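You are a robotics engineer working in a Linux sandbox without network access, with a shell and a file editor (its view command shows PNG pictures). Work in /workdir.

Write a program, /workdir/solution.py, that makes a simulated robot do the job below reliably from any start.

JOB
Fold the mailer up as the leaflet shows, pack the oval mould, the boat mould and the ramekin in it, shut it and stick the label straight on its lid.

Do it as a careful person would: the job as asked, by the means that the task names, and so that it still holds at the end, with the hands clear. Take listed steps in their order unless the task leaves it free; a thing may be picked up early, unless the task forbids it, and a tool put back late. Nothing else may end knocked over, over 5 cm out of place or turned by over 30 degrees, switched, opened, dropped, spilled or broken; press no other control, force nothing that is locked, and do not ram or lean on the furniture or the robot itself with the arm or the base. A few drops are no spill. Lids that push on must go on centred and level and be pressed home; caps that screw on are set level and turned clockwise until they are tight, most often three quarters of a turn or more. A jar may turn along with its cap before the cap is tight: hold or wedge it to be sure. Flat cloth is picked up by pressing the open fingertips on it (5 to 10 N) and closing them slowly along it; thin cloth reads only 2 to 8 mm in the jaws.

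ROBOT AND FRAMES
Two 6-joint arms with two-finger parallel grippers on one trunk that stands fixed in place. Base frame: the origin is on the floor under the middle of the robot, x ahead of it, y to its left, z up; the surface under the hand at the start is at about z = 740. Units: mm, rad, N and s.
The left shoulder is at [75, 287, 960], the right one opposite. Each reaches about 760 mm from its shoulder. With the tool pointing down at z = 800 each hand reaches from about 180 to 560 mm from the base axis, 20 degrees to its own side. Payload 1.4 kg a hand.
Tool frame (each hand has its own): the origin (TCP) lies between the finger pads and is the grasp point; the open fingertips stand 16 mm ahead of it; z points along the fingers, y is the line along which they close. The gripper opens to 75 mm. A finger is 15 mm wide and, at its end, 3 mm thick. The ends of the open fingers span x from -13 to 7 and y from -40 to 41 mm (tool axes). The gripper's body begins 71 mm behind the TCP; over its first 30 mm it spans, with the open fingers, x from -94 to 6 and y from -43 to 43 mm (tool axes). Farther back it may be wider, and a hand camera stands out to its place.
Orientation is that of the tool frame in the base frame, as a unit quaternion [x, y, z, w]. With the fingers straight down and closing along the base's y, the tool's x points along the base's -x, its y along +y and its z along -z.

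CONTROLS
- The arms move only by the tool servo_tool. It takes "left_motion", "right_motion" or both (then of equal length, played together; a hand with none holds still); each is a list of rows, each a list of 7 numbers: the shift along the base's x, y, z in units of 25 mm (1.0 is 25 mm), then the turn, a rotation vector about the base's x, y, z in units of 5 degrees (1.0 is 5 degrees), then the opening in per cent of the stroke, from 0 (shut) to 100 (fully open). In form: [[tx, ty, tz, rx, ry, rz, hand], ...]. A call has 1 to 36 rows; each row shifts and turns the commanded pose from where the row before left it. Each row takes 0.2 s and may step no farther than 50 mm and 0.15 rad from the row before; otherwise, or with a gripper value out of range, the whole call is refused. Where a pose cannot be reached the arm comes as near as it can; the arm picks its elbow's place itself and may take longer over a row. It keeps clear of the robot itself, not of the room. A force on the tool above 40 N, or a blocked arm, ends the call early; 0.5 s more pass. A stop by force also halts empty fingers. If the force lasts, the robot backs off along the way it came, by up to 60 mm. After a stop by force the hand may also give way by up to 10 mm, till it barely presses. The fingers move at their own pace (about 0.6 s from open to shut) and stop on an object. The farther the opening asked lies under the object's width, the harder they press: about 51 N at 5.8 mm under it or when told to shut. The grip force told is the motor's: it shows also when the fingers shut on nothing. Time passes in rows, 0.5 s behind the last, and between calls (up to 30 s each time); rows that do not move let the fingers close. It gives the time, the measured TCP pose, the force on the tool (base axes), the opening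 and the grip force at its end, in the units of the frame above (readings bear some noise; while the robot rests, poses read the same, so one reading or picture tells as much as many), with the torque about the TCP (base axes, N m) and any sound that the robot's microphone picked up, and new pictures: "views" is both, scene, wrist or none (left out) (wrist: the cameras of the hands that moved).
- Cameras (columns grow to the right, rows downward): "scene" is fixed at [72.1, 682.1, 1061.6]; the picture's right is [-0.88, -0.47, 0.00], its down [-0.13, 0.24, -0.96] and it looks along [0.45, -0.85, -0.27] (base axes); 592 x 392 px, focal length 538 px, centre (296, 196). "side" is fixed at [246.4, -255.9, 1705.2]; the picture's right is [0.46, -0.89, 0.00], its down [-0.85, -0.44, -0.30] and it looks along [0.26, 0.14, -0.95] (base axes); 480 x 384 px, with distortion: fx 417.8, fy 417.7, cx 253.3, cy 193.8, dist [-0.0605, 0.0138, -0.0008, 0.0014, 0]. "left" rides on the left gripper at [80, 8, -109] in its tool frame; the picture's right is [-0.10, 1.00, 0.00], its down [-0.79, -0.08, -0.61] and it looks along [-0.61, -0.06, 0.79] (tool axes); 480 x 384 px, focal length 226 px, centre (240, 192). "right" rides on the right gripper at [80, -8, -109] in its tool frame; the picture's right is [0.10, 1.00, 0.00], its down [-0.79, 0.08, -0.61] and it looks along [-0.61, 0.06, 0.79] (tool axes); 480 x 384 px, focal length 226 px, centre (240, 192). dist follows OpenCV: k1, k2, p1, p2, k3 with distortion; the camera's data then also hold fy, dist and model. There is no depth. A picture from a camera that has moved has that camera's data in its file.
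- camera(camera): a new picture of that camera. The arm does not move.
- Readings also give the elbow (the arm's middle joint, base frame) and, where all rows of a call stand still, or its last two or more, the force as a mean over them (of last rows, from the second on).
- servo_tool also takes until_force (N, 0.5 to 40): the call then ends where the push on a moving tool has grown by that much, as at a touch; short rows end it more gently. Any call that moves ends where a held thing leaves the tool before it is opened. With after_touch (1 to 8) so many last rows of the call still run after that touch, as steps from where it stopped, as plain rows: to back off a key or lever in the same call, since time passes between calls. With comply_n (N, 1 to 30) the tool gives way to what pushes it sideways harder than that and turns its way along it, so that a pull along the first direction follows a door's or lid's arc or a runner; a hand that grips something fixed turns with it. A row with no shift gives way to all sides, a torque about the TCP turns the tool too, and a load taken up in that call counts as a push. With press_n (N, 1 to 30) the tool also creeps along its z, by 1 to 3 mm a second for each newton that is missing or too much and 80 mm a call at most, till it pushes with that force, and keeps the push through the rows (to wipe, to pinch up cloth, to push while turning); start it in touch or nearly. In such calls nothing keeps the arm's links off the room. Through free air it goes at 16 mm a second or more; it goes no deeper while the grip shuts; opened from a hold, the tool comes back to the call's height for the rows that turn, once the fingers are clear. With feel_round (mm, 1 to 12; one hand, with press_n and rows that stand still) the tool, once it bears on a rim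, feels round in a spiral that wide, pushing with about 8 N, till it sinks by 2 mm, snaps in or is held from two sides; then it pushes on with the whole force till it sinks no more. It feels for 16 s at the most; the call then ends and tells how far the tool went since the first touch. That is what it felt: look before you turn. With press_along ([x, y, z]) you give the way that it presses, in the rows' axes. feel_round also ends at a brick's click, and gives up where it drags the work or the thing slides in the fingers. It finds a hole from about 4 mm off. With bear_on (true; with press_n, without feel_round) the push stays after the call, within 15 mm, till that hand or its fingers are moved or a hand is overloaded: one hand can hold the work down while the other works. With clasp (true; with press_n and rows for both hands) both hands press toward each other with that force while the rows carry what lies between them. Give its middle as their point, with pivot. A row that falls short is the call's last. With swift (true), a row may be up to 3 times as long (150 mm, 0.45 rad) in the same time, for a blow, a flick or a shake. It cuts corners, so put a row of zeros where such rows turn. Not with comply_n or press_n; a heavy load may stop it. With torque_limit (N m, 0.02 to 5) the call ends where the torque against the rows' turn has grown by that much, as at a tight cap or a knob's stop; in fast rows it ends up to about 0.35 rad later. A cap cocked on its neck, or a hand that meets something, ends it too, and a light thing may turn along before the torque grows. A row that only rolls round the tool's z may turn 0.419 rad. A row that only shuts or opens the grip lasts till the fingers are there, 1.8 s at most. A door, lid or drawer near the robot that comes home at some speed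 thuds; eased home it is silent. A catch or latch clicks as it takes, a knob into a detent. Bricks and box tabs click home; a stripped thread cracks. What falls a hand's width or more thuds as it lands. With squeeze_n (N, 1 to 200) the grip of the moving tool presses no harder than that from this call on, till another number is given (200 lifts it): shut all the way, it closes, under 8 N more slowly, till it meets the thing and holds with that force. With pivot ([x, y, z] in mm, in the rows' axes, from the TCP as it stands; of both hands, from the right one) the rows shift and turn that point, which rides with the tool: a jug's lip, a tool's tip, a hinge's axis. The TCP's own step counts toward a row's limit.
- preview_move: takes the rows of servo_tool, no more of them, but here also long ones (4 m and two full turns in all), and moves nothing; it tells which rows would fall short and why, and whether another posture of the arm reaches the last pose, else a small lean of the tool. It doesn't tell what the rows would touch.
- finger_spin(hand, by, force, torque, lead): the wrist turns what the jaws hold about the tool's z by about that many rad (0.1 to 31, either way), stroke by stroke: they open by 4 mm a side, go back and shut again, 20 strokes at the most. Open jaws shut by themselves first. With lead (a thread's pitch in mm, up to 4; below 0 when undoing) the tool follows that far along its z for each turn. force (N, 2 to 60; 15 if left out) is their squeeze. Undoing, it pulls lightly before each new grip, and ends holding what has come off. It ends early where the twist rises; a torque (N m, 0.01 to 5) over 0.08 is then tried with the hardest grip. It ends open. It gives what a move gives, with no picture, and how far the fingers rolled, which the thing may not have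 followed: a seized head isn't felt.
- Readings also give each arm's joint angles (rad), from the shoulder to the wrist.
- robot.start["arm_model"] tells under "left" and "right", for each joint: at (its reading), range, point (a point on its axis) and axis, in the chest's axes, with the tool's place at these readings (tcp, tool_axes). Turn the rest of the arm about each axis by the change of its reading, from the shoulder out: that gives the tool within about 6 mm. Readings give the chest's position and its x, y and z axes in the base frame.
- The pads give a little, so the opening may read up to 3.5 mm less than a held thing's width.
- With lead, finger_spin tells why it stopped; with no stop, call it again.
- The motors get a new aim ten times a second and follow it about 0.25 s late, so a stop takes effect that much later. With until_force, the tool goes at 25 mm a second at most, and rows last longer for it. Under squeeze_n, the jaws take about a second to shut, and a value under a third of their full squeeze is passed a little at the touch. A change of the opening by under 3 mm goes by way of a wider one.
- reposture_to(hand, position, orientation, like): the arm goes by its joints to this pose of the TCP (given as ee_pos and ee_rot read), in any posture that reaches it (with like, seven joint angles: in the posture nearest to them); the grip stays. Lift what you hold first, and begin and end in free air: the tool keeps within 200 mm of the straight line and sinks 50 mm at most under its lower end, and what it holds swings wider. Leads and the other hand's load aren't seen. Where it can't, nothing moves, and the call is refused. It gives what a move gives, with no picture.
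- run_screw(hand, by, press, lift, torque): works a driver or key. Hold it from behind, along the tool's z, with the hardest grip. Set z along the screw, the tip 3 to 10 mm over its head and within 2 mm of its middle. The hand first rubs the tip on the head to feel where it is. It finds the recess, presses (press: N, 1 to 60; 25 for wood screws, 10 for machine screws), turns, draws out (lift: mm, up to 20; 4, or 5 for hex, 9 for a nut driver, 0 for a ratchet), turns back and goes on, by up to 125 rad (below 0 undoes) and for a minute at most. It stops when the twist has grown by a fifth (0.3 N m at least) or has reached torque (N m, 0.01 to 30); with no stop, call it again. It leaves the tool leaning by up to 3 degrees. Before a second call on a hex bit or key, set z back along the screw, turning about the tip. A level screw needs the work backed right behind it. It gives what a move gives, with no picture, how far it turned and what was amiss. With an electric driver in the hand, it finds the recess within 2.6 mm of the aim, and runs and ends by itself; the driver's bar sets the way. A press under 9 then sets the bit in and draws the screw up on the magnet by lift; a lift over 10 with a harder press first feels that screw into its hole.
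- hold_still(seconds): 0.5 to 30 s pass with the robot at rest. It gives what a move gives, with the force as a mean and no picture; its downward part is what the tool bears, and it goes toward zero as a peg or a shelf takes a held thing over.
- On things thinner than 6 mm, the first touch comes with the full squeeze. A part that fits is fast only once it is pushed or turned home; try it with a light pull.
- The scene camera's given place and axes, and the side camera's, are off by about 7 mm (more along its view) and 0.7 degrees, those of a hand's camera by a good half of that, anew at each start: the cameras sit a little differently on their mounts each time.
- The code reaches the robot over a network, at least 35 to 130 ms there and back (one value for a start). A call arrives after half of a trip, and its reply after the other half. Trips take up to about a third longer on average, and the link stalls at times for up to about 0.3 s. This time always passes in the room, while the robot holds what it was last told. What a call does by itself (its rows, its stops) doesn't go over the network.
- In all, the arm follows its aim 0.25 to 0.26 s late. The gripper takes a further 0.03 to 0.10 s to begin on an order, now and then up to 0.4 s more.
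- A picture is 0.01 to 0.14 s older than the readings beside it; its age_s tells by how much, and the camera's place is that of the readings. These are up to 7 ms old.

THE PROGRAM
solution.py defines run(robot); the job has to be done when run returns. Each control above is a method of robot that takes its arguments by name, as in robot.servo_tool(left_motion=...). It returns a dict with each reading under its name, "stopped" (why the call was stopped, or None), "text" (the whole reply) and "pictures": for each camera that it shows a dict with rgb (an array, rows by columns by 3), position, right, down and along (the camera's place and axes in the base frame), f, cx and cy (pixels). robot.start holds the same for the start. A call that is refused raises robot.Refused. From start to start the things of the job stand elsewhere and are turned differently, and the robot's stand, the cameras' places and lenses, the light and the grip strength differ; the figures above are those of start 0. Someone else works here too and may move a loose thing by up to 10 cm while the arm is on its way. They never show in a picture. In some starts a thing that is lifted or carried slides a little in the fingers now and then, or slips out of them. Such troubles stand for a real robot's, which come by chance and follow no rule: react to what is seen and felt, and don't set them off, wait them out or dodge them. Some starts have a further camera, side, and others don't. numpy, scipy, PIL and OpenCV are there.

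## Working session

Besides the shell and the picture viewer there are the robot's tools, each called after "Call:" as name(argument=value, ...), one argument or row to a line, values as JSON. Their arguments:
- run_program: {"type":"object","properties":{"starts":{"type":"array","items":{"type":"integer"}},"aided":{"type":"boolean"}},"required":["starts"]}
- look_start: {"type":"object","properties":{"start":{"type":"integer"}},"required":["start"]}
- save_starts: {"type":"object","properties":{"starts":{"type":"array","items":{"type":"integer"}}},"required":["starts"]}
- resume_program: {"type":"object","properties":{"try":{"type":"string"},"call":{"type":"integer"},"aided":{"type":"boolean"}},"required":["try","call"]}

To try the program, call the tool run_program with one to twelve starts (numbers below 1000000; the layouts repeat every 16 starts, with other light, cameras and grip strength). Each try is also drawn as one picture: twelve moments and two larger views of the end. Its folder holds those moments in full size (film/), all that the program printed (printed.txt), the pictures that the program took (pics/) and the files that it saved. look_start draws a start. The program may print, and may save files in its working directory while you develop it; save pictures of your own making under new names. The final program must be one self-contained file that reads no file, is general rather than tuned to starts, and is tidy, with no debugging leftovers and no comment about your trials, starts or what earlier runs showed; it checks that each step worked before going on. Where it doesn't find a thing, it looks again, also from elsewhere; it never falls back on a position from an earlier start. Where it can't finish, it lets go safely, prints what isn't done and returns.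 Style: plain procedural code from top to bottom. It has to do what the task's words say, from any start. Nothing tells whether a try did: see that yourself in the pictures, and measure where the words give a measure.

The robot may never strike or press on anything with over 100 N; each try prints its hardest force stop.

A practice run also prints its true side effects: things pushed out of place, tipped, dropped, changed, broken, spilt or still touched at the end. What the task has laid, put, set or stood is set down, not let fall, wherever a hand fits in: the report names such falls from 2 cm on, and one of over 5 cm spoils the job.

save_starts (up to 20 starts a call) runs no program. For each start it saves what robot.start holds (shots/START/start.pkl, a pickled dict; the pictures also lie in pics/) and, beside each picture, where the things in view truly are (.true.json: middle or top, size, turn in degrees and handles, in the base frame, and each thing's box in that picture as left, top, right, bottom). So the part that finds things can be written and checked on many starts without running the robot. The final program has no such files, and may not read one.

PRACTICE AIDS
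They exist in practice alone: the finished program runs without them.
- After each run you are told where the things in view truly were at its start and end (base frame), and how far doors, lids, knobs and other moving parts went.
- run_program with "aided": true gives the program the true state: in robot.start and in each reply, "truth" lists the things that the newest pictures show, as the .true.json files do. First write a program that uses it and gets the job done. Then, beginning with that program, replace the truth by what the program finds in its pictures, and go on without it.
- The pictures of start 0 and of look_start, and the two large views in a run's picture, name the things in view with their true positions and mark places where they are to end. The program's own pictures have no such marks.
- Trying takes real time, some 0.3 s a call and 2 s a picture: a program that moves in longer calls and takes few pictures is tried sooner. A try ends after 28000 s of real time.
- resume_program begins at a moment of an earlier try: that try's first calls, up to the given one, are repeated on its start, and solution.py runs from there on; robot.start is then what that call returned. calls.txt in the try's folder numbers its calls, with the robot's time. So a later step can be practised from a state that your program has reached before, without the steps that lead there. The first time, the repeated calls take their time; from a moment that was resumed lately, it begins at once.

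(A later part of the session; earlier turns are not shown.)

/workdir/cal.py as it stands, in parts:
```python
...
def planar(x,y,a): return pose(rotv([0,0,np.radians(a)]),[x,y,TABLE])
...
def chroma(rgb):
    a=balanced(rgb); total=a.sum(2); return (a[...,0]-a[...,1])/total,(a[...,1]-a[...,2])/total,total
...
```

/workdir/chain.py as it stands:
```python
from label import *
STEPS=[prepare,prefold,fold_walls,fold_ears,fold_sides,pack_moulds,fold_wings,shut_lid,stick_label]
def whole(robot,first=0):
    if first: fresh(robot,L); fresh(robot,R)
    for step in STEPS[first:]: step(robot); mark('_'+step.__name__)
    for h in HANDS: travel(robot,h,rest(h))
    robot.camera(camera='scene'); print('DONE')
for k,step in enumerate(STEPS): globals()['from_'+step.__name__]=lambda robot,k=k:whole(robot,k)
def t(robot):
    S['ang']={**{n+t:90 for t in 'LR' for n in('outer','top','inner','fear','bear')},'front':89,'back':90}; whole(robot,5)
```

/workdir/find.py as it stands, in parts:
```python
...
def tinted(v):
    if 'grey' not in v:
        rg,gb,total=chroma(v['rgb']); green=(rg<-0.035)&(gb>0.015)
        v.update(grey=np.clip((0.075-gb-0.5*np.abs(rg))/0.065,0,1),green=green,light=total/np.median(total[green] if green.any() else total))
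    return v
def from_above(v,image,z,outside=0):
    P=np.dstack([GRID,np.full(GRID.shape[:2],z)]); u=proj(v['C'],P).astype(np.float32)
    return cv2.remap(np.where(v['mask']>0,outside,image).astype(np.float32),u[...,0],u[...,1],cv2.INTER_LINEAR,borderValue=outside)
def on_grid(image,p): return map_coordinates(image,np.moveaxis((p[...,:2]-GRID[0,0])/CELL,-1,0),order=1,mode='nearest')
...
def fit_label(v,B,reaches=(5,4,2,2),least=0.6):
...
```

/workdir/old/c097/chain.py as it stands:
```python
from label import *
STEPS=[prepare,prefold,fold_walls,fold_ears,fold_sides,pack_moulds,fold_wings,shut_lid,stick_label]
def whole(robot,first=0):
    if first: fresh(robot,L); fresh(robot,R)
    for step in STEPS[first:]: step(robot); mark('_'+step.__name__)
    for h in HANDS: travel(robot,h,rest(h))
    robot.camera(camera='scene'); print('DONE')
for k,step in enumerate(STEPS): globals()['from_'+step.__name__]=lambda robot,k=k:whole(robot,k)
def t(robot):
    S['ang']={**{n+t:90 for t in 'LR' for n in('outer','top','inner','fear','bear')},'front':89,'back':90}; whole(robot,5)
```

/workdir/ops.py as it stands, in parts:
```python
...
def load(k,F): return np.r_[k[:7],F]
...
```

```bash
cd /workdir; for s in 31 25; do echo == $s; awk '/MARK _fold_walls/{f=1} /MARK _fold_ears/{f=0} f' runs/098_start$s/out.txt | grep -v 'NOTE\|File\|\^\^\|^    ' | sed 's/front[=~][-0-9.]* back[=~][-0-9.]* lid[=~][-0-9.]*//' | cut -c1-150 | head -40; done
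```

```text
== 31
226 MARK _fold_walls
232 grip [-47.6  41.5  35.1] 2.6 back=95 front=89 @[371.0, 27.0, 742.0] -5 t0
238 obs left 0.79 moved [9.3 2.8] -1.4 err [-2.9  3.1] -0.4  front=91 back=92
245 lid [ 59.   41.5 133.1] 2.1  back=87 front=86 lid=8 @[419.0, 31.0, 743.0] -2 t1
250 obs right 0.86 moved [ 4.2 -6. ] -0.6 err [-2.6 -4.1] -0.0 
256 at [81.  92.8 14.3] Rbear=-25 lid=6 @[418.0, 32.0, 741.0] -3 t0
257 ear 90 [18.3 90.8 24.7] [13.9 88.  26.5] Rbear=87 @[418.0, 32.0, 741.0] -3 t0
258 ear 165 [39.3 53.5 24.9] [45.  44.5 27.1] Rbear=172 back=89 front=81 @[420.0, 32.0, 742.0] -3 t0
259 off  Rbear=90 @[420.0, 32.0, 741.0] -3 t0
263 obs right 0.82 moved [1.9 0.6] -0.1 err [-2.7 -3.6] -0.1  bearR=87
264 MARK bearR
269 obs right 0.84 moved [3.1 0.3] 1.3 err [-2.6 -3.4] 0.2 
274 lid [ 49.7  47.2 127.9] 1.9  back=92 lid=2 @[427.0, 33.0, 741.0] -3 t0
278 obs left 0.71 moved [3.8 7.2] -1.7 err [-2.8  2.7] -0.5 
281 at [88.3 87.  22.9] Lbear=-30 @[427.0, 34.0, 741.0] -3 t0
282 ear 90 [18.3 90.8 24.7] [30.1 93.7 18.7] Lbear=73 @[427.0, 33.0, 741.0] -3 t0
283 ear 165 [39.3 53.5 24.9] [42.1 69.6  9. ] Lbear=145 @[428.0, 33.0, 742.0] -3 t0
284 off  Lbear=86 @[429.0, 33.0, 742.0] -4 t0
288 obs left 0.8 moved [2.1 1. ] -0.7 err [-2.7  3.5] -0.2  bearL=88 front~77
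290 at [90.8 88.8 24.1] Lbear=76 @[429.0, 33.0, 741.0] -4 t0
291 ear 90 [18.3 90.8 24.7] [24.  85.1 21.9] Lbear=87 @[429.0, 33.0, 741.0] -4 t0
292 ear 165 [39.3 53.5 24.9] [44.  67.6  8.9] Lbear=144 @[432.0, 32.0, 742.0] -4 t0
293 off  Lbear=88 @[433.0, 32.0, 742.0] -4 t0
297 obs left 0.71 moved [ 4.7 -1.1] -0.3 err [-2.1  3.1] -0.5  bearL=88 front~76
298 NEAR left {'leaflet': 5}
303 at [89.  87.7 25.3]  @[432.0, 32.0, 741.0] -4 t0
304 ear 90 [18.3 90.8 24.7] [16.1 76.5 19.4] Lbear=99 @[432.0, 32.0, 741.0] -4 t0
305 ear 165 [39.3 53.5 24.9] [46.4 63.6  6.8] Lbear=147 @[440.0, 29.0, 742.0] -5 t0
306 off  Lbear=93 @[442.0, 29.0, 742.0] -5 t0
310 obs left 0.73 moved [ 6.3 -3. ] -1.2 err [-4.   2.4] -0.8  bearL=87
311 NEAR left {'leaflet': -3}
311 UNREACH left 216 [523. 129. 774.]
311 Traceback (most recent call last):
RuntimeError: out of reach

311 MARK end
311 END real 725 cpu 42 sim 521.0
== 25
197 MARK _fold_walls
203 grip [-51.9  48.8  27. ] 2.4 back=90 front=90 @[402.0, -45.0, 742.0] 0 t0
209 obs left 0.68 moved [-1.5  7.9] 0.0 err [-0.2  3.7] 0.6  front=92 back=87
214 lid [ 51.9  45.8 127.6] 2.0  front=88 @[401.0, -42.0, 743.0] 0 t1
219 obs right 0.81 moved [-0.4 -8.3] 0.2 err [-1.5 -5.5] 0.8 
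225 at [87.  87.7 22.4]  @[401.0, -41.0, 741.0] 0 t0
226 ear 90 [18.3 90.8 24.7] [20.  89.6 30.2] Rbear=81 @[401.0, -41.0, 741.0] 0 t0
227 ear 165 [39.3 53.5 24.9] [46.3 59.5 29.3] Rbear=172 front=87 @[402.0, -41.0, 742.0] 1 t0
228 off  Rbear=91 @[402.0, -41.0, 742.0] 1 t0
233 obs right 0.74 moved [ 1.1 -0. ] 0.4 err [-1.5 -5.5] 0.2  bearR=87
234 MARK bearR
239 obs right 0.72 moved [ 5.8 -6. ] 2.9 err [-2.7 -4.3] 1.1 
243 lid [ 47.7  47.1 131.2] 2.1  lid=1 @[405.0, -49.0, 742.0] 4 t0
247 obs left 0.79 moved [-2.8  5.8] 0.1 err [-1.5  2.3] 0.2 
253 at [90.3 88.1 20.4]  @[405.0, -49.0, 741.0] 4 t0
254 ear 90 [18.3 90.8 24.7] [21.1 89.1 29.8] Lbear=82 @[405.0, -49.0, 741.0] 4 t0
255 ear 165 [39.3 53.5 24.9] [44.1 54.9 21.6] Lbear=172 @[406.0, -50.0, 742.0] 4 t0
256 off  Lbear=90 @[406.0, -50.0, 741.0] 4 t0
260 obs left 0.72 moved [ 0.6 -0.2] 0.1 err [-0.8  3. ] 0.3  bearL=88
261 MARK bearL
266 grip [-50.   44.8  32. ] 2.3 front=89 @[404.0, -50.0, 742.0] 4 t0
271 obs right 0.73 moved [-1.2 -6.2] -0.0 err [-2.  -3.2] 0.2 
277 at [-86.3  82.5  30.2]  @[406.0, -50.0, 742.0] 4 t0
278 ear 90 [-15.5  90.8  25.5] [-19.5  91.1  24.4] Rfear=90 @[410.0, -45.0, 742.0] 5 t0
279 ear 155 [-30.8  54.7  25.5] [-30.1  57.   27. ] Rfear=165 @[408.0, -46.0, 741.0] 3 t0
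280 off  Rfear=87 @[408.0, -47.0, 742.0] 3 t0
284 obs right 0.77 moved [4.3 1.5] -0.4 err [-1.9 -4.3] -0.1  fearR=87
285 MARK fearR
291 obs right 0.69 moved [-1.3 -1. ] 1.1 err [-1.2 -5.5] 1.0 
298 grip [-49.4  47.2  32.1] 2.5  @[406.0, -47.0, 742.0] 5 t0
302 obs left 0.75 moved [-0.8  8.5] -0.1 err [-1.1  3. ] -0.0 
308 at [-91.4  90.1  22.9]  @[407.0, -47.0, 742.0] 5 t0
309 ear 90 [-15.5  90.8  25.5] [-19.   84.9  29.9] Lfear=92 @[412.0, -53.0, 742.0] 4 t0
310 ear 155 [-30.8  54.7  25.5] [-30.3  53.2  29.3] Lfear=163 back=88 @[409.0, -53.0, 742.0] 4 t0
311 off  Lfear=86 @[409.0, -52.0, 742.0] 4 t0
315 obs left 0.76 moved [ 2.2 -4.8] -0.3 err [-1.5  3.4] 0.6  fearL=87
316 MARK fearL
```

```bash
cd /workdir; cat kin.py | head -40; ls pics/S*.pkl; cat pack.py
```

```text
import numpy as np
from scipy.spatial.transform import Rotation as Rot
SIDE={'left':1,'right':-1}
LO=np.array([-2.583,-1.535,0.035,-1.535,0.035,-2.059]); HI=np.array([3.019,2.059,3.054,1.535,3.106,2.059])
Q0=np.array([0,0,np.pi/2,0,np.pi/2,0])
def rotv(v):
    a=np.sqrt(v[0]*v[0]+v[1]*v[1]+v[2]*v[2])
    if a<1e-12: return np.eye(3)
    x,y,z=v[0]/a,v[1]/a,v[2]/a; K=np.array([[0,-z,y],[z,0,-x],[-y,x,0]])
    return np.eye(3)+np.sin(a)*K+(1-np.cos(a))*K@K
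def logr(R): return Rot.from_matrix(R).as_rotvec()
def pose(R,p):
    T=np.eye(4);T[:3,:3]=R;T[:3,3]=p;return T
def inv(T): return pose(T[:3,:3].T,-T[:3,:3].T@T[:3,3])
def fk(h,q):
    s=SIDE[h]
    P=np.array([[60,0,919.],[80,0,960],[80,0,1224],[325,0,1284],[399,0,1284],[434.3,0,1284]])+[0,300*s,0]
    A=np.array([[0,0,-s],[0,1,0],[0,1,0],[0,1,0],[0,0,s],[-s,0,0.]])
    R=np.eye(3);t=np.zeros(3);Pw=[];Aw=[]
    for j in range(6):
        Pw.append(R@P[j]+t);Aw.append(R@A[j])
        r=rotv(A[j]*(q[j]-Q0[j])); t=t+R@(P[j]-r@P[j]); R=R@r
    T=pose(R@np.array([[0,0,1],[0,1,0],[-1,0,0.]]),R@np.array([565.3,300*s,1240])+t)
    return T,np.array(Pw),np.array(Aw)
def jac(T,P,A): return np.vstack([np.cross(A,T[:3,3]-P).T,A.T])
def ik(h,Tg,q=None,n=60):
    q=np.array([0.5,0.5,1.2,1.0,1.57,0.]) if q is None else np.array(q,float)
    W=np.array([1,1,1,200,200,200.])
    for i in range(n):
        T,P,A=fk(h,q); e=np.r_[Tg[:3,3]-T[:3,3],logr(Tg[:3,:3]@T[:3,:3].T)]*W
        if np.abs(e).max()<0.02: break
        J=jac(T,P,A)*W[:,None]
        d=np.linalg.solve(J.T@J+100*np.eye(6),J.T@e); d*=min(1,0.4/np.abs(d).max())
        q=np.clip(q+d,LO,HI)
    return q,np.linalg.norm(e)
def six(r,h): return np.delete(np.array(r[h+'_joint angles']),2)
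def readpose(r,h): return pose(Rot.from_quat(r[h+'_ee_rot']).as_matrix(),r[h+'_ee_pos'])
def campose(c): return pose(np.column_stack([c['right'],c['down'],c['along']]),c['position'])
pics/S0.pkl
pics/S12.pkl
pics/S15.pkl
pics/S3.pkl
pics/S4.pkl
pics/S6.pkl
pics/S8.pkl
pics/S9.pkl
from lid import *
SEATS={'oval':(R,0,42.5,[(36,1,0)]),'boat':(L,0,-52,[(36,1,0)]),'ramekin':(L,19.5,-9.7,[(15,-1,0),(25,-1,0)])}
SLANTS=[(back,side,along) for back in(5,22,36,-12) for side in(1,-1) for along in(0,45,-45,90)]
def thing(n): return [a for a in dev.R[0].known.values() if n in a['name']][0]
def snap(robot,tag,name,cams):
    if not dev.R[0].known: return
    a=thing(name); b=true_box()
    print(name,tag,at(inv(b),a['centre']),'yaw',round((a['yaw']+180-heading(b))%180-90),'tilt',a['tilt'],a['foot_top_z'],S['r'][cams[0]+'_width'])
def grasp(h,name,back,side,along):
    """the tool's pose in the frame of a mould whose wall it pinches, so many degrees along the rim from the middle of a side"""
    a,b,height=MOULDS[name]; c,s=cs(along); k=side*SIDE[h]; slope,inset=(5,1.5) if a==b else (15,3)
    return shifted(turned(-k*np.degrees(np.arctan2(b*s,a*c)))@lean(h,back,side*slope,0,[0,0,height/2+0.5]),[(a-inset)*s,k*(b-inset)*c,0])
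PINCH=28
def ease(h,T):
    """how much room the arm has for a grasp, less a little for a wrist that is turned far"""
    room=margin(h,[raised(T,z) for z in(0,25,55,90)],PINCH)
    return room if room<0 else min(room,14)-abs(reach(h,T)[5])**3
def holds(h,name,B,slants):
    """the ways to take a mould, best first: their ease, the mould's frame and the grasp"""
    ways=[(B@turned(a),grasp(h,name,*slant),slant[2]) for slant in slants if name=='oval' or not slant[2] for a in range(0,360,45 if name=='ramekin' else 180)]
    return sorted(((ease(h,B@G)-abs(along)/20,B,G) for B,G,along in ways),key=lambda c:-c[0])
def swept(P,poses): return np.min([blank_gap((P[...,:2]-B[:2,3])@B[:2,:2]) for B in poses],0)
def parking(h,name,ways,poses):
    """a way to hold the mould, and a bare place off the blank's way where it can be put down and taken up again"""
    packer=SEATS[name][0]; x,y=np.moveaxis((GRID-S['table'][:2,3])@S['table'][:2,:2],-1,0)
    room=np.min([x-25,805-y,swept(GRID,poses),S['bare']+8,box_gap((GRID-S['label'][:2,3])@S['label'][:2,:2],[33,0],[72,60])-25]+[np.linalg.norm(GRID-B[:2,3],axis=-1)-MOULDS[n][0]-8 for n,B in S['moulds'].items() if n!=name],0); places=[]
    P=GRID[::4,::4][room[::4,::4]>15]; cost=np.linalg.norm(P-S['moulds'][name][:2,3],axis=1)+np.maximum(np.linalg.norm(P-[60,300*SIDE[packer]],axis=1)-450,0)
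    for a in range(-90,91,30):
        least=on_grid(room,P[:,None]+at(turned(a),mould_points(name)[:72:6])[:,:2]).min(1)
        places+=[(c-8*min(g,22),*p,a) for c,g,p in zip(cost,least,P) if g>3]
    tried=[(0,0,0)]
    for _,*p in sorted(places):
        if np.abs(np.subtract(tried,p)).max(1).min()<min(20+len(tried)/5,29): continue
        tried.append(p); B=planar(*p)
        if len(tried)>500: break
        if max(ease(packer,B@grasp(packer,name,*slant)) for slant in SEATS[name][3])<7: continue
        for way in ways:
            if ease(h,B@way[2])>7: return *way[1:],B
    raise RuntimeError('no place for the '+name)
def best(ways): return [w for w in ways[:6] if w[0]>min(ways[0][0]-2,8)]
def spy(robot,h,name):
    """look for a mould from above where it was last seen, then from farther off"""
    last=S['moulds'][name][:3,3]; az=np.degrees(np.arctan2(last[1]-300*SIDE[h],last[0]-60)); S['wanted']=None
    for dist,most in((260,130),(340,300)):
        poses=[gaze(h,az+da,tilt,0,last,dist) for tilt in(5,20,-8,35) for da in(0,-30,30)]
        for T in sorted(poses,key=lambda T:-min(margin(h,[T],75),25))[:2]:
            travel(robot,h,T,75); share,B=find_mould(look(robot,h),name,last,most); print('spy',share)
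            if share>0.5: S['moulds'][name]=B; S['wanted']=name; return B
    raise RuntimeError(name+' not found')
def pick(robot,h,name,B,G):
    """take hold of a mould; tells whether it is in the fingers"""
    travel(robot,h,raised(B@G,90),PINCH)
    for d in(35,0):
        seen,share=fit_mould(tinted(look(robot,h)),name,B,(14,9,5,3,2)); print('pick',d,round(share,2),(inv(B)@seen)[:2,3],round(heading(inv(B)@seen)))
        if share<0.4 or np.linalg.norm((seen-B)[:3,3])>(20 if d else 9): go(robot,h,raised(B@G,90)); return False
        B=S['moulds'][name]=shifted(B,(seen-B)[:3,3]) if name=='ramekin' or reach(h,seen@G) is None else seen
        go(robot,h,raised(B@G,max(d,9)),step=12,tol=2)
    go(robot,h,B@G,step=4,tol=1.5); snap(robot,'at',name,[h]); a,b=MOULDS[name][:2]
    jaw(robot,h,0); S[h]['load']=[[*at(inv(G),[x,y,10]),12] for x in(12-a,a-12) for y in(12-b,b-12)]
    go(robot,h,raised(B@G,35),step=10); snap(robot,'up',name,[h])
    return holding(robot,h,name)
def holding(robot,h,name):
    """tells whether the mould is still held; if not, the hand opens and rises"""
    if 1<S['r'][h+'_width']<8: return True
    S['moulds'][name]=planar(*tip(h)[:2],0); release(robot,h,PINCH); return False
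def release(robot,h,w):
    jaw(robot,h,w); S[h]['load']=[]; go(robot,h,raised(S[h]['aim'],20),raised(S[h]['aim'],70),step=12)
def park(robot,h,name,poses):
    """put a mould aside, where the blank will not come and where it is easily taken up"""
    B,G,place=parking(h,name,best(holds(h,name,S['moulds'][name],SLANTS)),poses); print('park',place[:2,3],heading(place))
    if not pick(robot,h,name,B,G): return
    travel(robot,h,raised(place@G,35))
    if not holding(robot,h,name): return
    go(robot,h,raised(place@G,8),step=10,tol=2); go(robot,h,place@G,step=4,learn=False)
    release(robot,h,PINCH); S['moulds'][name]=place; snap(robot,'parked',name,[h])
def seat_pose(h,name):
    _,x,y,_=SEATS[name]; s=SIDE[h]; B=S['box']@shifted(np.eye(4),[x,y,THICK])
    if name=='ramekin': return B@turned(-90*s)
    Rm=rotv([np.radians(10)*s,0,0]); foot=np.array([0,-s*(MOULDS[name][1]-5),0])
    return B@pose(Rm,foot-Rm@foot)
def stow(robot,h,name,G):
    """carry the held mould over the side wall and set it on the box's floor"""
    s=SIDE[h]; over=lambda z,y=0:shifted(seat_pose(h,name)@G,bv([0,y,z])); beside=s*150-SEATS[name][2]
    travel(robot,h,over(72,beside)); observe(robot,OTHER[h],slack=9)
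    if not holding(robot,h,name): return False
    go(robot,h,over(72,s*12),step=20); snap(robot,'over',name,[h,'scene'])
    go(robot,h,over(30,s*3),step=10,tol=1.5); go(robot,h,over(6),step=6,tol=1); go(robot,h,over(0),step=3,learn=False); snap(robot,'down',name,[h,'scene'])
    release(robot,h,16); snap(robot,'off',name,[h,'side'])
    go(robot,h,over(80,s*12),over(80,beside+s*60),step=25); return True
def pack_one(robot,name):
    h=SEATS[name][0]
    for _ in range(6):
        score,B,G=holds(h,name,spy(robot,h,name),SEATS[name][3])[0]; print('seen',B[:2,3],'ease',score)
        if score<4: park(robot,h,name,[S['box']])
        elif pick(robot,h,name,B,G) and stow(robot,h,name,G):
            del S['moulds'][name]; locate(robot,h); B,share=fit_mould(tinted(S['view']),name,S['box']@shifted(turned(0),[*SEATS[name][1:3],THICK])); print('packed',name,share,(inv(S['box'])@B)[:2,3]); mark(name); return
    raise RuntimeError('the '+name+' cannot be packed')
def pack_moulds(robot):
    S['work']=shifted(S['work'],[22,10,0]); carry(robot,L,S['work']); ungrip(robot,L); S['standing']=True; run_keys(robot,L,OUT); locate(robot,R)
    for name in SEATS:
        if name=='boat': locate(robot,L)
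        pack_one(robot,name)
```

```bash
cd /workdir; cat find.py; cat cal.py | sed -n 1,200p
```

```text
from cal import *
MOULDS={'oval':(40.5,27,19),'boat':(41,17,17),'ramekin':(26,26,22)}
CELL=3.0
GRID=np.stack(np.meshgrid(np.arange(130,860,CELL),np.arange(-680,560,CELL),indexing='ij'),-1)
def tinted(v):
    if 'grey' not in v:
        rg,gb,total=chroma(v['rgb']); green=(rg<-0.035)&(gb>0.015)
        v.update(grey=np.clip((0.075-gb-0.5*np.abs(rg))/0.065,0,1),green=green,light=total/np.median(total[green] if green.any() else total))
    return v
def from_above(v,image,z,outside=0):
    P=np.dstack([GRID,np.full(GRID.shape[:2],z)]); u=proj(v['C'],P).astype(np.float32)
    return cv2.remap(np.where(v['mask']>0,outside,image).astype(np.float32),u[...,0],u[...,1],cv2.INTER_LINEAR,borderValue=outside)
def on_grid(image,p): return map_coordinates(image,np.moveaxis((p[...,:2]-GRID[0,0])/CELL,-1,0),order=1,mode='nearest')
def find_table(views):
    """the frame of the table's front right corner"""
    front=[]; right=[]
    for v in map(tinted,views):
        top=cv2.morphologyEx(np.float32(v['green']),cv2.MORPH_OPEN,np.ones((5,5))); soft=cv2.GaussianBlur(top,(0,0),2)
        rim=(top>cv2.erode(top,np.ones((3,3))))&(cv2.dilate(v['mask'],np.ones((7,7)))==0)&(cv2.dilate(v['grey'],np.ones((7,7)))>0.5)
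        u=np.argwhere(rim)[:,::-1]; n=np.c_[cv2.Sobel(soft,-1,1,0)[rim],cv2.Sobel(soft,-1,0,1)[rim]]; n/=np.linalg.norm(n,axis=1)[:,None]+1e-6
        p=on_plane(v['C'],u,TABLE); d=on_plane(v['C'],u+np.c_[-n[:,1],n[:,0]],TABLE)-p; d/=np.linalg.norm(d,axis=1)[:,None]+1e-6
        low=on_plane(v['C'],u,TABLE-25); near=np.linalg.norm(p-v['C'][:3,3],axis=1)<650
        front.append(np.where(low[:,:1]>p[:,:1],low,p)[near&(d[:,1]<-0.9),:2]); right.append(p[near&(d[:,0]>0.9)&(p[:,1]<-250),:2])
    front=np.concatenate(front); right=np.concatenate(right)
    if len(front)<100 or len(right)<30: return None
    def peak(x):
        g=np.arange(x.min(),x.max()+1); votes=np.exp(-((x[:,None]-g)/3)**2).sum(0); return votes.max(),g[votes.argmax()]
    (_,x),a=max((peak(front[::3]@planar(0,0,a)[:2,0]),a) for a in np.arange(-5,5.1,0.25))
    R=planar(0,0,a)[:2,:2]
    return planar(*R@[x,peak(right@R[:,1])[1]],a)
def bare_map(views,B):
    """for each place the distance from anything but bare table and the flat blank"""
    votes=total=0
    for v in map(tinted,views):
        d=np.linalg.norm(GRID-v['C'][:2,3],axis=-1); weight=from_above(v,np.ones_like(v['grey']),TABLE)/(1+(d/(v['C'][2,3]-TABLE))**2)**3
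        votes=votes+weight*from_above(v,v['green'],TABLE); total=total+weight
    card=blank_gap((GRID-B[:2,3])@B[:2,:2])<8
    bare=cv2.morphologyEx(np.uint8((votes>0.5*total)&(total>1e-3)|card),cv2.MORPH_CLOSE,cv2.getStructuringElement(cv2.MORPH_ELLIPSE,(11,11)))
    return cv2.distanceTransform(bare,cv2.DIST_L2,5)*CELL
def mould_points(name):
    """the rim, and the ramekin's foot; a tin's outside mirrors the table and does not show"""
    a,b,h=MOULDS[name]; t=np.linspace(0,2*np.pi,72,endpoint=False); rim=np.c_[a*np.cos(t),b*np.sin(t),h+0*t]
    return np.r_[rim,rim*[0.93,0.93,0]] if name=='ramekin' else rim
def fit_mould(v,name,B,reaches=(7,5,3,2,2)):
    """match a mould's outline to the picture; gives its pose and the share of the outline that fits"""
    t=np.linspace(0,2*np.pi,48,endpoint=False); n=np.c_[np.cos(t),np.sin(t)]; M=mould_points(name); C=v['C']
    moved=lambda x:B@pose(rotv([0,0,np.radians(x[2])]),[x[0],x[1],0]); x=np.zeros(4)
    for reach in reaches:
        P=M[(proj(C,at(moved(x),M))@n.T).argmax(0)]; u=proj(C,at(moved(x),P))+n*(0.7+x[3]); k=np.clip(np.int32(u),0,[479,383])
        off,g=find_edges(v['grey'],u,n,reach); ok=(g>0.25)&(v['mask'][k[:,1],k[:,0]]==0)
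        gaps=lambda x:((proj(C,at(moved(x),P))-u)*n).sum(1)+0.7+x[3]-off
        w=ok/np.sqrt(1+(gaps(x)/(reach/3))**2); x=solve(lambda x:np.r_[gaps(x)*w,x*[0.03,0.03,0.02,6]],x,1,0.01)
    inside=map_coordinates(v['grey'],(u-n*3).T[::-1],order=1,mode='nearest')
    return moved(x),np.mean(ok*inside*np.exp(-(gaps(x)*np.linalg.norm(B[:3,3]-C[:3,3])/FOC/1.6)**2))
def find_mould(v,name,near=None,most=130):
    """the place in this view that looks most like the mould, and how well it does"""
    a,b,h=MOULDS[name]; grey=from_above(tinted(v),v['grey'],TABLE+h-3,0.4); g=np.stack(np.meshgrid(*[np.arange(-18,19)*CELL]*2,indexing='ij'),-1)
    turns=np.arange(-90,90,15) if a>b else [0]; scores=[]
    for t in turns:
        p=g@planar(0,0,t)[:2,:2]; oval=lambda d:np.hypot(p[...,0]/(a+d),p[...,1]/(b+d))<1; ring=oval(11)&~oval(4)
        scores.append(cv2.filter2D(grey,-1,np.float32(oval(-2)/oval(-2).sum()-ring/ring.sum())))
    x,y=np.moveaxis((GRID-S['table'][:2,3])@S['table'][:2,:2],-1,0); ours=(x>5)&(y>10)&((y<800)|(S['bare']>10))&((x<390)|(y>650))
    if 'label' in S: ours&=np.abs((GRID-S['label'][:2,3])@S['label'][:2,:2]-[40,0]).max(-1)>68
    for other,B in S['moulds'].items(): ours&=(np.linalg.norm(GRID-B[:2,3],axis=-1)>35)|(other==name)
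    score=np.max(scores,0)*ours*(np.linalg.norm(GRID-near[:2],axis=-1)<most if near is not None else 1); found=[(0,None)]
    for _ in range(5):
        i=np.unravel_index(score.argmax(),score.shape)
        if score[i]<0.45: break
        B=planar(*GRID[i],turns[np.argmax([s[i] for s in scores])]); B,share=fit_mould(v,name,B); score[np.linalg.norm(GRID-GRID[i],axis=-1)<25]=0
        light=np.median(map_coordinates(v['light'],proj(v['C'],at(B,mould_points(name)[:72]*[0.7,0.7,1])).T[::-1],order=1,mode='nearest'))
        found.append((share*on_grid(ours*1.,B[None,:2,3])[0]*(1 if (light<1.15)==(name=='boat') else 0.8),B))
    return max(found,key=lambda f:f[0])
def find_label(v,z=TABLE+75):
    """the label on its feeder: a white oblong on dark blue"""
    rg,gb,total=chroma(v['rgb']); light=tinted(v)['light']; blue=(gb<-0.005)&(light<1.3)
    white=np.uint8(from_above(v,(light>1.6)&(v['grey']>0.5),z)>0.5); blue=from_above(v,blue,z); best=(0,None)
    for c in cv2.findContours(cv2.morphologyEx(cv2.morphologyEx(white,cv2.MORPH_CLOSE,np.ones((5,5))),cv2.MORPH_OPEN,np.ones((7,7))),cv2.RETR_LIST,cv2.CHAIN_APPROX_NONE)[0]:
        (j,i),size,a=cv2.minAreaRect(c); size=(np.array(size)+1)*CELL
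        if np.abs(np.sort(size)-[52,76]).max()>14: continue
        B=planar(*GRID[0,0]+np.array([i,j])*CELL,(180-a-90*(size[1]>size[0]))%180-90); B[2,3]=z
        share=on_grid(blue,at(B,[[x,y,0] for x in(5,20,35,50) for y in(-38,38)]+[[52,y,0] for y in(-20,0,20)])).mean()
        best=max(best,(share,B),key=lambda b:b[0])
    return fit_label(v,best[1]) if best[0]>0.5 else None
def label_outline():
    t=np.linspace(-0.85,0.85,12); o=np.ones(12)
    return np.r_[np.c_[38*t,26*o],np.c_[38*t,-26*o],np.c_[38*o,26*t],np.c_[-38*o,26*t]],np.repeat([[0,1],[0,-1],[1,0],[-1,0]],12,0)
def fit_label(v,B,reaches=(5,4,2,2),least=0.6):
    P,N=[np.c_[a,np.zeros(48)] for a in label_outline()]; C=v['C']; f=v['rgb'][...,2].astype(np.float32)
    moved=lambda x:B@pose(rotv([0,0,np.radians(x[2])]),[x[0],x[1],x[3]]); x=np.zeros(4)
    for reach in reaches:
        u=proj(C,at(moved(x),P)); t=proj(C,at(moved(x),P+np.cross([0,0,1],N)))-u; n=np.c_[-t[:,1],t[:,0]]/np.linalg.norm(t,axis=1)[:,None]
        n*=np.sign(((proj(C,at(moved(x),P+N))-u)*n).sum(1))[:,None]; off,g=find_edges(f,u,n,reach); k=np.clip(np.int32(u),0,[479,383]); ok=(g>15)&(v['mask'][k[:,1],k[:,0]]==0)
        gaps=lambda x:((proj(C,at(moved(x),P))-u)*n).sum(1)+0.35-off
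        w=ok/np.sqrt(1+(gaps(x)/(reach/3))**2); x=solve(lambda x:np.r_[gaps(x)*w,x*[0.03,0.03,0.03,0.3]],x,1,0.01)
    return moved(x) if np.mean(ok&(np.abs(gaps(x))<1))>least else None
from core import *
from vis import *
MOUNT={'left':pose(rotv([-0.496,-0.5479,1.6017]),[80.12,7.89,-108.47]),'right':pose(rotv([-0.5337,-0.4839,1.4153]),[79.84,-7.92,-109.5])}
FINGER=np.array([[5,26.6,-61],[5,21.3,-42],[5,12.2,-22],[5,6,-3],[5.5,2.9,16],[5.5,0.1,16],[-3.5,-0.2,16],[-10.7,-1.1,5],[-45.8,1.2,-33]])
FLAT=frames({})
def nudge(T,x): return T@pose(rotv(np.radians(x[:3])),x[3:6])
def planar(x,y,a): return pose(rotv([0,0,np.radians(a)]),[x,y,TABLE])
def heading(B): return np.degrees(np.arctan2(B[1,0],B[0,0]))
def arm_hulls(h):
    T,P,A=fk(h,joints(h)); cube=np.array([[a,b,c] for a in(-1,1) for b in(-1,1) for c in(-1,1)],float)
    out=[at(T,H) for H in hand_hulls(S['r'][h+'_width'])]+[at(T,np.r_[cube*16+[88,0,-118],cube*6+[-20,0,-118]])]
    return out+[np.r_[P[2]+cube*38,P[3]+cube*38],np.r_[P[3]+cube*35,P[4]+cube*35,P[4]*1.9-P[5]*0.9+cube*30]]
def view_of(h,pic):
    M=S[h].get('mount',MOUNT[h]); C=true_pose(h)@M
    own=np.zeros((384,480),np.uint8); draw_hulls(own,M,hand_hulls(S['r'][h+'_width']))
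    mask=cv2.dilate(own,np.ones((9,9) if 'mount' in S[h] else (25,25))); mask[:4]=mask[-4:]=1; mask[:,:4]=mask[:,-4:]=1
    other=np.zeros_like(own); draw_hulls(other,C,arm_hulls(OTHER[h])); mask|=cv2.dilate(other,np.ones((9,9)))
    return dict(h=h,rgb=pic['rgb'],f=cardness(pic['rgb']),mask=mask,q=S[h]['q']+sag(h,S[h]['q']),C=C,width=S['r'][h+'_width'])
def look(robot,h):
    for _ in range(5):
        before=six(S['r'],h); take(robot.hold_still(seconds=0.5))
        if np.abs(six(S['r'],h)-before).max()<0.006: break
    r=robot.camera(camera=h); return view_of(h,r['pictures'][h])
def balanced(rgb):
    """a hand camera's picture with its colour cast taken off, judged by the grey of the gripper"""
    a=cv2.GaussianBlur(rgb.astype(np.float32),(0,0),0.8)+3
    grey=np.median(a[345:380,170:310].reshape(-1,3),0); return a*(grey.mean()/grey*[0.98,0.98,1.04])**0.7
def chroma(rgb):
    a=balanced(rgb); total=a.sum(2); return (a[...,0]-a[...,1])/total,(a[...,1]-a[...,2])/total,total
def colours(rgb):
    """where a picture shows card, and where the green table"""
    rg,gb,total=chroma(rgb)
    return (rg>0.04)&(gb>0.035)&(gb<rg*2.2)&(total>70),(rg<-0.04)&(gb>0)
def fit_mount(h,views):
    t=np.concatenate([k+(np.arange(n)+1)/(n+1) for k,n in enumerate([4,4,4,5,3,3,3,5])]); k=t.astype(int)
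    D=FINGER[k+1]-FINGER[k]; P=FINGER[k]+D*(t-k)[:,None]+[0,37.45,0]
    P=np.r_[P,P*[1,-1,1]]; D=np.r_[D,-D*[1,-1,1]]; M=MOUNT[h]
    d=proj(M,P+D*0.01)-proj(M,P); n=np.c_[-d[:,1],d[:,0]]/np.linalg.norm(d,axis=1)[:,None]
    fs=[cv2.GaussianBlur(v['rgb'].astype(np.float32),(0,0),0.6)@np.float32([0.7,1,-0.7]) for v in views if v['width']>73]
    g=np.arange(-11,11.1,1.); ts=np.stack(np.meshgrid(g,g,g[::2]),-1).reshape(-1,3)
    Q=((P-M[:3,3])@M[:3,:3])[None]-ts[:,None]; U=Q[...,:2]/Q[...,2:]*FOC+CEN; score=0
    for f in fs:
        f=np.log(np.maximum(cv2.GaussianBlur(f,(0,0),0.8),0)+10); s=lambda U:map_coordinates(f,[U[...,1],U[...,0]],order=1)
        score=score+np.clip(s(U+2*n)-s(U-2*n),0,0.5).sum(1)
    x=np.r_[0,0,0,ts[score.argmax()]]
    for reach in (4,3,2,2,2):
        u=proj(nudge(M,x),P); found=[find_edges(-f,u,n,reach) for f in fs]
        off=np.array([o for o,_ in found]); w=np.array([g>12 for _,g in found])/np.sqrt(1+(off/(reach/4))**2)/np.sqrt(len(fs))
        x=solve(lambda x:np.r_[((((proj(nudge(M,x),P)-u)*n).sum(1)-off)*w).ravel(),x*[2,2,2,.2,.2,.2]],x,1)
    return nudge(M,x)
def blank_distance():
    m=MASKS.max(0); m=cv2.morphologyEx(m,cv2.MORPH_CLOSE,np.ones((5,5)))
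    return cv2.distanceTransform(1-m,cv2.DIST_L2,5)-cv2.distanceTransform(m,cv2.DIST_L2,5)
BLANK=blank_distance()
def blank_gap(p): return map_coordinates(BLANK,[p[...,1]+400,p[...,0]+400],order=1,mode='nearest')
def on_plane(C,u,z):
    d=rays(C,u); return C[:3,3]+d*((z-C[2,3])/np.minimum(d[:,2],-0.05))[:,None]
def card_contour(v):
    """pixels where the largest patch of card borders on the green table, and pixels within that patch"""
    card,green=colours(v['rgb']); card=cv2.morphologyEx(np.uint8(card&(v['mask']==0)),cv2.MORPH_OPEN,np.ones((5,5)))
    n,lab,stats,_=cv2.connectedComponentsWithStats(card)
    if n<2 or stats[1:,4].max()<1500: return None
    card=np.uint8(np.isin(lab,1+np.flatnonzero(stats[1:,4]>0.15*stats[1:,4].max())))
    edge=(card>cv2.erode(card,np.ones((3,3))))&(cv2.dilate(np.uint8(green),np.ones((7,7)))>0)&(cv2.dilate(v['mask'],np.ones((5,5)))==0)
    pick=lambda m,n:np.argwhere(m)[:,::-1][::max(1,int(m.sum())//n)].astype(float)
    return pick(edge,150),pick(card>0,60)
def find_blank(v):
    """the flat blank's pose, searched for over the whole table"""
    found=card_contour(v)
    if found is None or len(found[0])<40: return None
    edge,inside=found; E=on_plane(v['C'],edge,TABLE+THICK)[:,:2]; I=on_plane(v['C'],inside,TABLE+THICK)[:,:2]
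    g=np.stack(np.meshgrid(np.arange(200,600,12.),np.arange(-300,230,12.)),-1).reshape(-1,1,2); best=[]
    for a in np.arange(-60,61,6.):
        R=planar(0,0,a)[:2,:2]; cost=np.minimum(np.abs(blank_gap((E[::2]-g)@R)),25).mean(1)+np.clip(blank_gap((I-g)@R),0,25).mean(1)
        best.append((cost.min(),*g[cost.argmin(),0],a))
    fits=[rough_fit(v,planar(*b[1:]),edge) for b in sorted(best)[:4]]
    cost,C=min(fits,key=lambda f:f[0])
    return C if cost<1.5 else None
def rough_fit(v,B,edge,scales=(12,8,6,4,3,2,2)):
    C=inv(B)@v['C']; x=np.zeros(6)
    def gaps(x):
        Cx=nudge(C,x); P=on_plane(Cx,edge,THICK); return blank_gap(P)*FOC/np.linalg.norm(P-Cx[:3,3],axis=1)
    for c in scales:
        for _ in range(2):
            w=1/np.sqrt(1+(gaps(x)/c)**2); x=solve(lambda x:np.r_[gaps(x)*w,x*np.repeat([0.5,0.06],3)*c],x,1,0.05)
    return np.median(np.abs(gaps(x))),nudge(C,x)
def match_edges(v,F,C,reach):
    i,loc,u,n,seen,oncard,_=edge_points(F,C); k=np.clip(np.int32(u),0,[479,383])
    ok=np.flatnonzero(seen&~oncard&(v['mask'][k[:,1],k[:,0]]==0))
    off,g=find_edges(v['f'],u[ok],n[ok],reach); good=g>6; k=ok[good]
    return i[k],loc[k],u[k]+n[k]*off[good,None],n[k],len(ok)
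def edge_gaps(F,C,m):
    T=F[m[0]]; return ((proj(C,np.einsum('ijk,ik->ij',T[:,:3,:3],m[1])+T[:,:3,3])-m[2])*m[3]).sum(1)
def fine_fit(v,C):
    for reach in (5,4,3,2,2):
        m=match_edges(v,FLAT,C,reach); w=1/np.sqrt(1+(edge_gaps(FLAT,C,m)/(reach/4))**2)
        C=nudge(C,solve(lambda x:np.r_[edge_gaps(FLAT,nudge(C,x),m)*w,x*0.1],np.zeros(6),1))
    good=np.abs(edge_gaps(FLAT,C,m))<0.8
    return C,tuple(a[good] for a in m[:4]),good.sum()/max(m[4],1)
def fit_arms(views,B):
    """joint offsets, camera leans and the blank's pose that explain all views together"""
    def unpack(x): return {h:(np.radians(x[3+12*k:9+12*k]),nudge(S[h]['mount'],x[9+12*k:15+12*k])) for k,h in enumerate(HANDS)},planar(*x[:3])
    def cost(x,pixels):
        arms,B=unpack(x); out=[]
        for v in views:
            off,M=arms[v['h']]; T=fk(v['h'],v['q']+off)[0]; C=inv(B)@T@M
            if pixels: out.append(edge_gaps(FLAT,C,v['match'])*3/np.sqrt(len(v['match'][0])))
            out.append(np.r_[at(inv(C),[0,0,0])-at(inv(v['seen']),[0,0,0]),logr(C[:3,:3].T@v['seen'][:3,:3])*150]*(0.15 if pixels else 0.5))
            out.append((T[:3,3]-fk(v['h'],v['q'])[0][:3,3])/25)
        return np.concatenate(out+[x[3:]/np.tile([2,4,4,5,3,4,.3,.3,.3,.6,.6,.6],2)])
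    x=np.r_[B[0,3],B[1,3],heading(B),np.zeros(24)]
    x=solve(lambda x:cost(x,True),solve(lambda x:cost(x,False),x,3),2)
    arms,B=unpack(x)
    for v in views: v['rms']=np.sqrt(np.mean(edge_gaps(FLAT,inv(B)@fk(v['h'],v['q']+arms[v['h']][0])[0]@arms[v['h']][1],v['match'])**2))
    return arms,B
def gaze(h,az,tilt,roll,target,dist):
    """tool pose whose camera has the target in the free part of its picture"""
    T=tool(az,tilt,roll,[0,0,0]); C=T@MOUNT[h]; d=C[:3,:3]@[0,-0.36,0.93]
    return shifted(T,np.array(target)-d*dist-C[:3,3])
def rest(h): return tool(-20*SIDE[h],15,0,[330,230*SIDE[h],930])
def measure_blank(v,B=None):
    C=None
    if B is not None:
        found=card_contour(v)
        if found is not None and len(found[0])>30:
            cost,C=rough_fit(v,B,found[0]); C=C if cost<1.5 else None
    C=find_blank(v) if C is None else C
    if C is None: return False
    v['seen'],v['match'],share=fine_fit(v,C); v['share']=share
    return share>0.45 and len(v['match'][0])>50
def flatten(B): return planar(B[0,3],B[1,3],heading(B))
def calibrate(robot):
    views=[]; every=[]
    for x,y,z,tilt in ((275,200,1000,-2),(400,210,990,16),(330,120,960,10)):
        if views and y<150: break
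        play(robot,{h:track(h,[tool(-8*SIDE[h],tilt,0,[x,SIDE[h]*y-40,z])],grip=75,step=40,still=2) for h in HANDS})
        for h in HANDS:
            v=look(robot,h); every.append(v)
            if measure_blank(v): views.append(v)
    if not views: raise RuntimeError('the mailer is not to be seen')
    for h in HANDS: S[h]['mount']=fit_mount(h,[v for v in every if v['h']==h])
    arms,B=fit_arms(views,flatten(views[0]['C']@inv(views[0]['seen'])))
    for h in HANDS: S[h]['off']=arms[h][0]; S[h]['aim']=true_pose(h)
    for h in HANDS:
        s=SIDE[h]; az=np.degrees(np.arctan2(B[1,3]-300*s,B[0,3]-60)); o=OTHER[h]
        for k,(da,tilt,roll,y,dist) in enumerate([(0,30,0,30,260),(-25,40,-65,60,230),(-20,20,20,70,240),(25,25,50,0,250)]):
            T=gaze(h,az+da*s,tilt,roll*s,at(B,[20,y*s,0]),dist)
            T=shifted(T,[0,0,max(0,TABLE+75-at(T,TIP)[2])])
            if ik(h,T,joints(h))[1]>3: print('skip',h,k); continue
            tracks={h:track(h,[T],step=40,rstep=0.13,still=2)}
            if k==0: tracks[o]=track(o,[shifted(rest(o),[0,-60*s+B[1,3]/2,0])],step=40,rstep=0.13)
            play(robot,tracks); v=look(robot,h); every.append(v)
            if measure_blank(v,B): views.append(v)
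    for h in HANDS: S[h]['mount']=fit_mount(h,[v for v in every if v['h']==h])
    arms,B=fit_arms(views,B)
    for h in HANDS: S[h]['off'],S[h]['mount']=arms[h]; S[h]['aim']=true_pose(h)
    S['box']=B
    for v in every: v['C']=fk(v['h'],v['q']+S[v['h']]['off'])[0]@S[v['h']]['mount']
    S['views']=every
    print('cal',len(every),[(v['h'][0],len(v['match'][0]),round(float(v['share']),2),round(float(v['rms']),1)) for v in views],B[:2,3].round(1),round(heading(B),1),*[np.degrees(S[h]['off']).round(1) for h in HANDS])
```

```bash
cd /workdir; cat > t15.py <<'E'
import pickle,sys,numpy as np,json,glob
from chain import *
ims=[]
for s in(17,26):
    S.update(pickle.load(open(f'runs/098_start{s}/mark_end.pkl','rb'))[1]); row=[]
    for v in S['views']:
        if v['h']=='right': row.append(cv2.resize(v['rgb'][...,::-1],None,fx=0.55,fy=0.55))
    ims.append(np.hstack((row+[row[0]*0]*6)[:6])); print(S['table'][:2,3],S['box'][:2,3])
cv2.imwrite('pics/o.png',np.vstack(ims))
for s in range(16):
    t=json.load(open(glob.glob(f'shots/{s}/**/*side*.true.json',recursive=True)[0])) if glob.glob(f'shots/{s}/**/*side*.true.json',recursive=True) else []
    for f in glob.glob(f'shots/{s}/**/*.true.json',recursive=True):
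        t=json.load(open(f)); t=t if isinstance(t,list) else t.get('things',list(t.values())[0])
        a=[a for a in t if isinstance(a,dict) and a.get('name')=='label']
        if a: print(s,a[0]['centre'],a[0].get('yaw')); break
E
python3 t15.py
```

```text
[ 330.2 -503.8] [449.2 -26.9]
[ 347.2 -442.6] [482.4  -0.2]
0 [522.0, -366.0, 815.0] -82.0
1 [591.0, -348.0, 815.0] -102.0
2 [483.0, -357.0, 815.0] -72.0
3 [503.0, -471.0, 815.0] -82.0
4 [568.0, -385.0, 815.0] -93.0
5 [509.0, -400.0, 815.0] -118.0
6 [503.0, -381.0, 815.0] -74.0
7 [545.0, -293.0, 815.0] -79.0
8 [448.0, -364.0, 815.0] -71.0
9 [581.0, -469.0, 815.0] -108.0
10 [553.0, -331.0, 815.0] -79.0
11 [524.0, -355.0, 815.0] -90.0
12 [516.0, -356.0, 815.0] -82.0
13 [470.0, -311.0, 815.0] -69.0
14 [542.0, -271.0, 815.0] -78.0
15 [450.0, -294.0, 815.0] -83.0
```

View /workdir/pics/o.png

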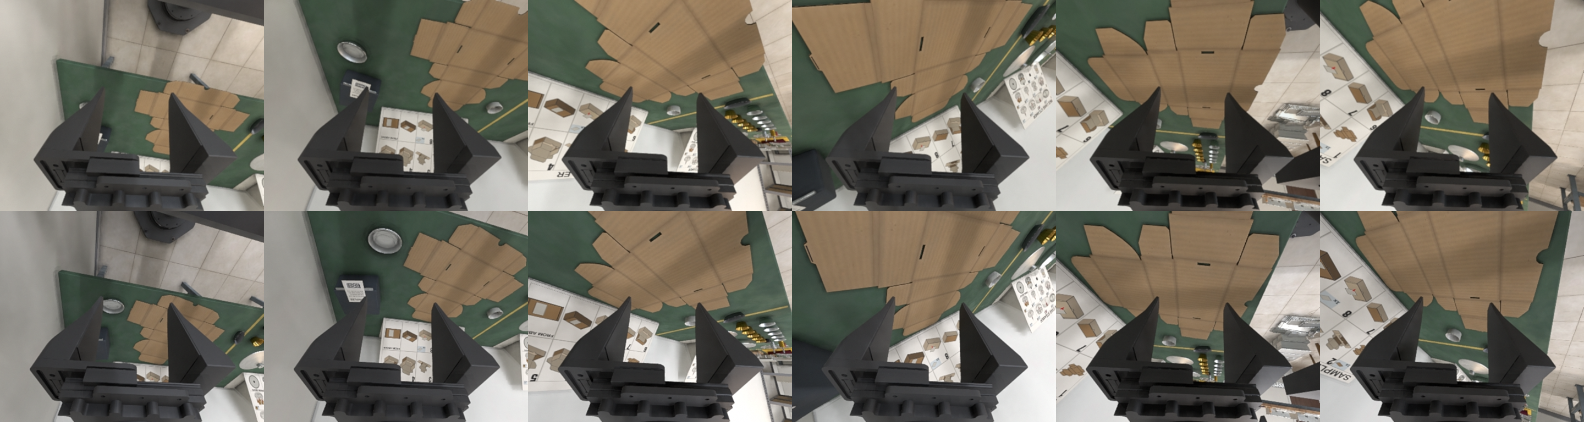

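```bash
cd /workdir; cat > t15.py <<'E'
import pickle,sys,numpy as np,json,glob
from chain import *
S.update(pickle.load(open(f'runs/098_start26/mark_end.pkl','rb'))[1]); v=[v for v in S['views'] if v['h']=='right'][1]; z=815
rg,gb,total=chroma(v['rgb']); light=tinted(v)['light']; blue=(gb<-0.005)&(light<1.3)
white=np.uint8(from_above(v,(light>1.6)&(v['grey']>0.5),z)>0.5); blue=from_above(v,blue,z)
w2=cv2.morphologyEx(cv2.morphologyEx(white,cv2.MORPH_CLOSE,np.ones((5,5))),cv2.MORPH_OPEN,np.ones((7,7)))
for c in cv2.findContours(w2,cv2.RETR_LIST,cv2.CHAIN_APPROX_NONE)[0]:
    (j,i),size,a=cv2.minAreaRect(c); size=(np.array(size)+1)*CELL
    B=planar(*GRID[0,0]+np.array([i,j])*CELL,(180-a-90*(size[1]>size[0]))%180-90); B[2,3]=z
    print(B[:2,3],size,on_grid(blue,at(B,[[x,y,0] for x in(5,20,35,50) for y in(-38,38)]+[[52,y,0] for y in(-20,0,20)])).round(1),fit_label(v,B) is not None)
im=np.dstack([blue*255,white*255,w2*255]).astype(np.uint8)[90:190,70:170]
cv2.imwrite('pics/o.png',np.hstack([cv2.resize(im,None,fx=4,fy=4,interpolation=0),cv2.resize(v['rgb'][90:190,65:165,::-1],None,fx=4,fy=4)]))
E
python3 t15.py
```

```text
[ 824.5 -174.5] [252.  72.] [0. 0. 0. 0. 0. 0. 0. 0. 0. 0. 0.] False
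[787.1 515.9] [169.8  68.4] [0. 0. 0. 0. 0. 0. 0. 0. 0. 0. 0.] False
[761.5 401.5] [156. 198.] [0. 0. 0. 0. 0. 0. 0. 0. 0. 0. 0.] True
[ 721. -170.] [135. 159.] [0. 0. 0. 0. 0. 0. 0. 0. 0. 0. 0.] False
[565. 136.] [51. 45.] [0. 0. 0. 0. 0. 0. 0. 0. 0. 0. 0.] False
[ 532.  -345.5] [45. 54.] [0.3 0.  0.  0.2 0.  1.  0.  0.5 0.  0.  0.2] False
[ 644.6 -516.3] [168.6 536.2] [0. 0. 0. 0. 0. 0. 0. 0. 0. 0. 0.] False
[ 404.5 -278. ] [42. 57.] [0. 0. 0. 0. 0. 0. 0. 0. 0. 0. 0.] False
[328.  -57.5] [21. 36.] [0. 0. 0. 0. 0. 0. 0. 0. 0. 0. 0.] False
```

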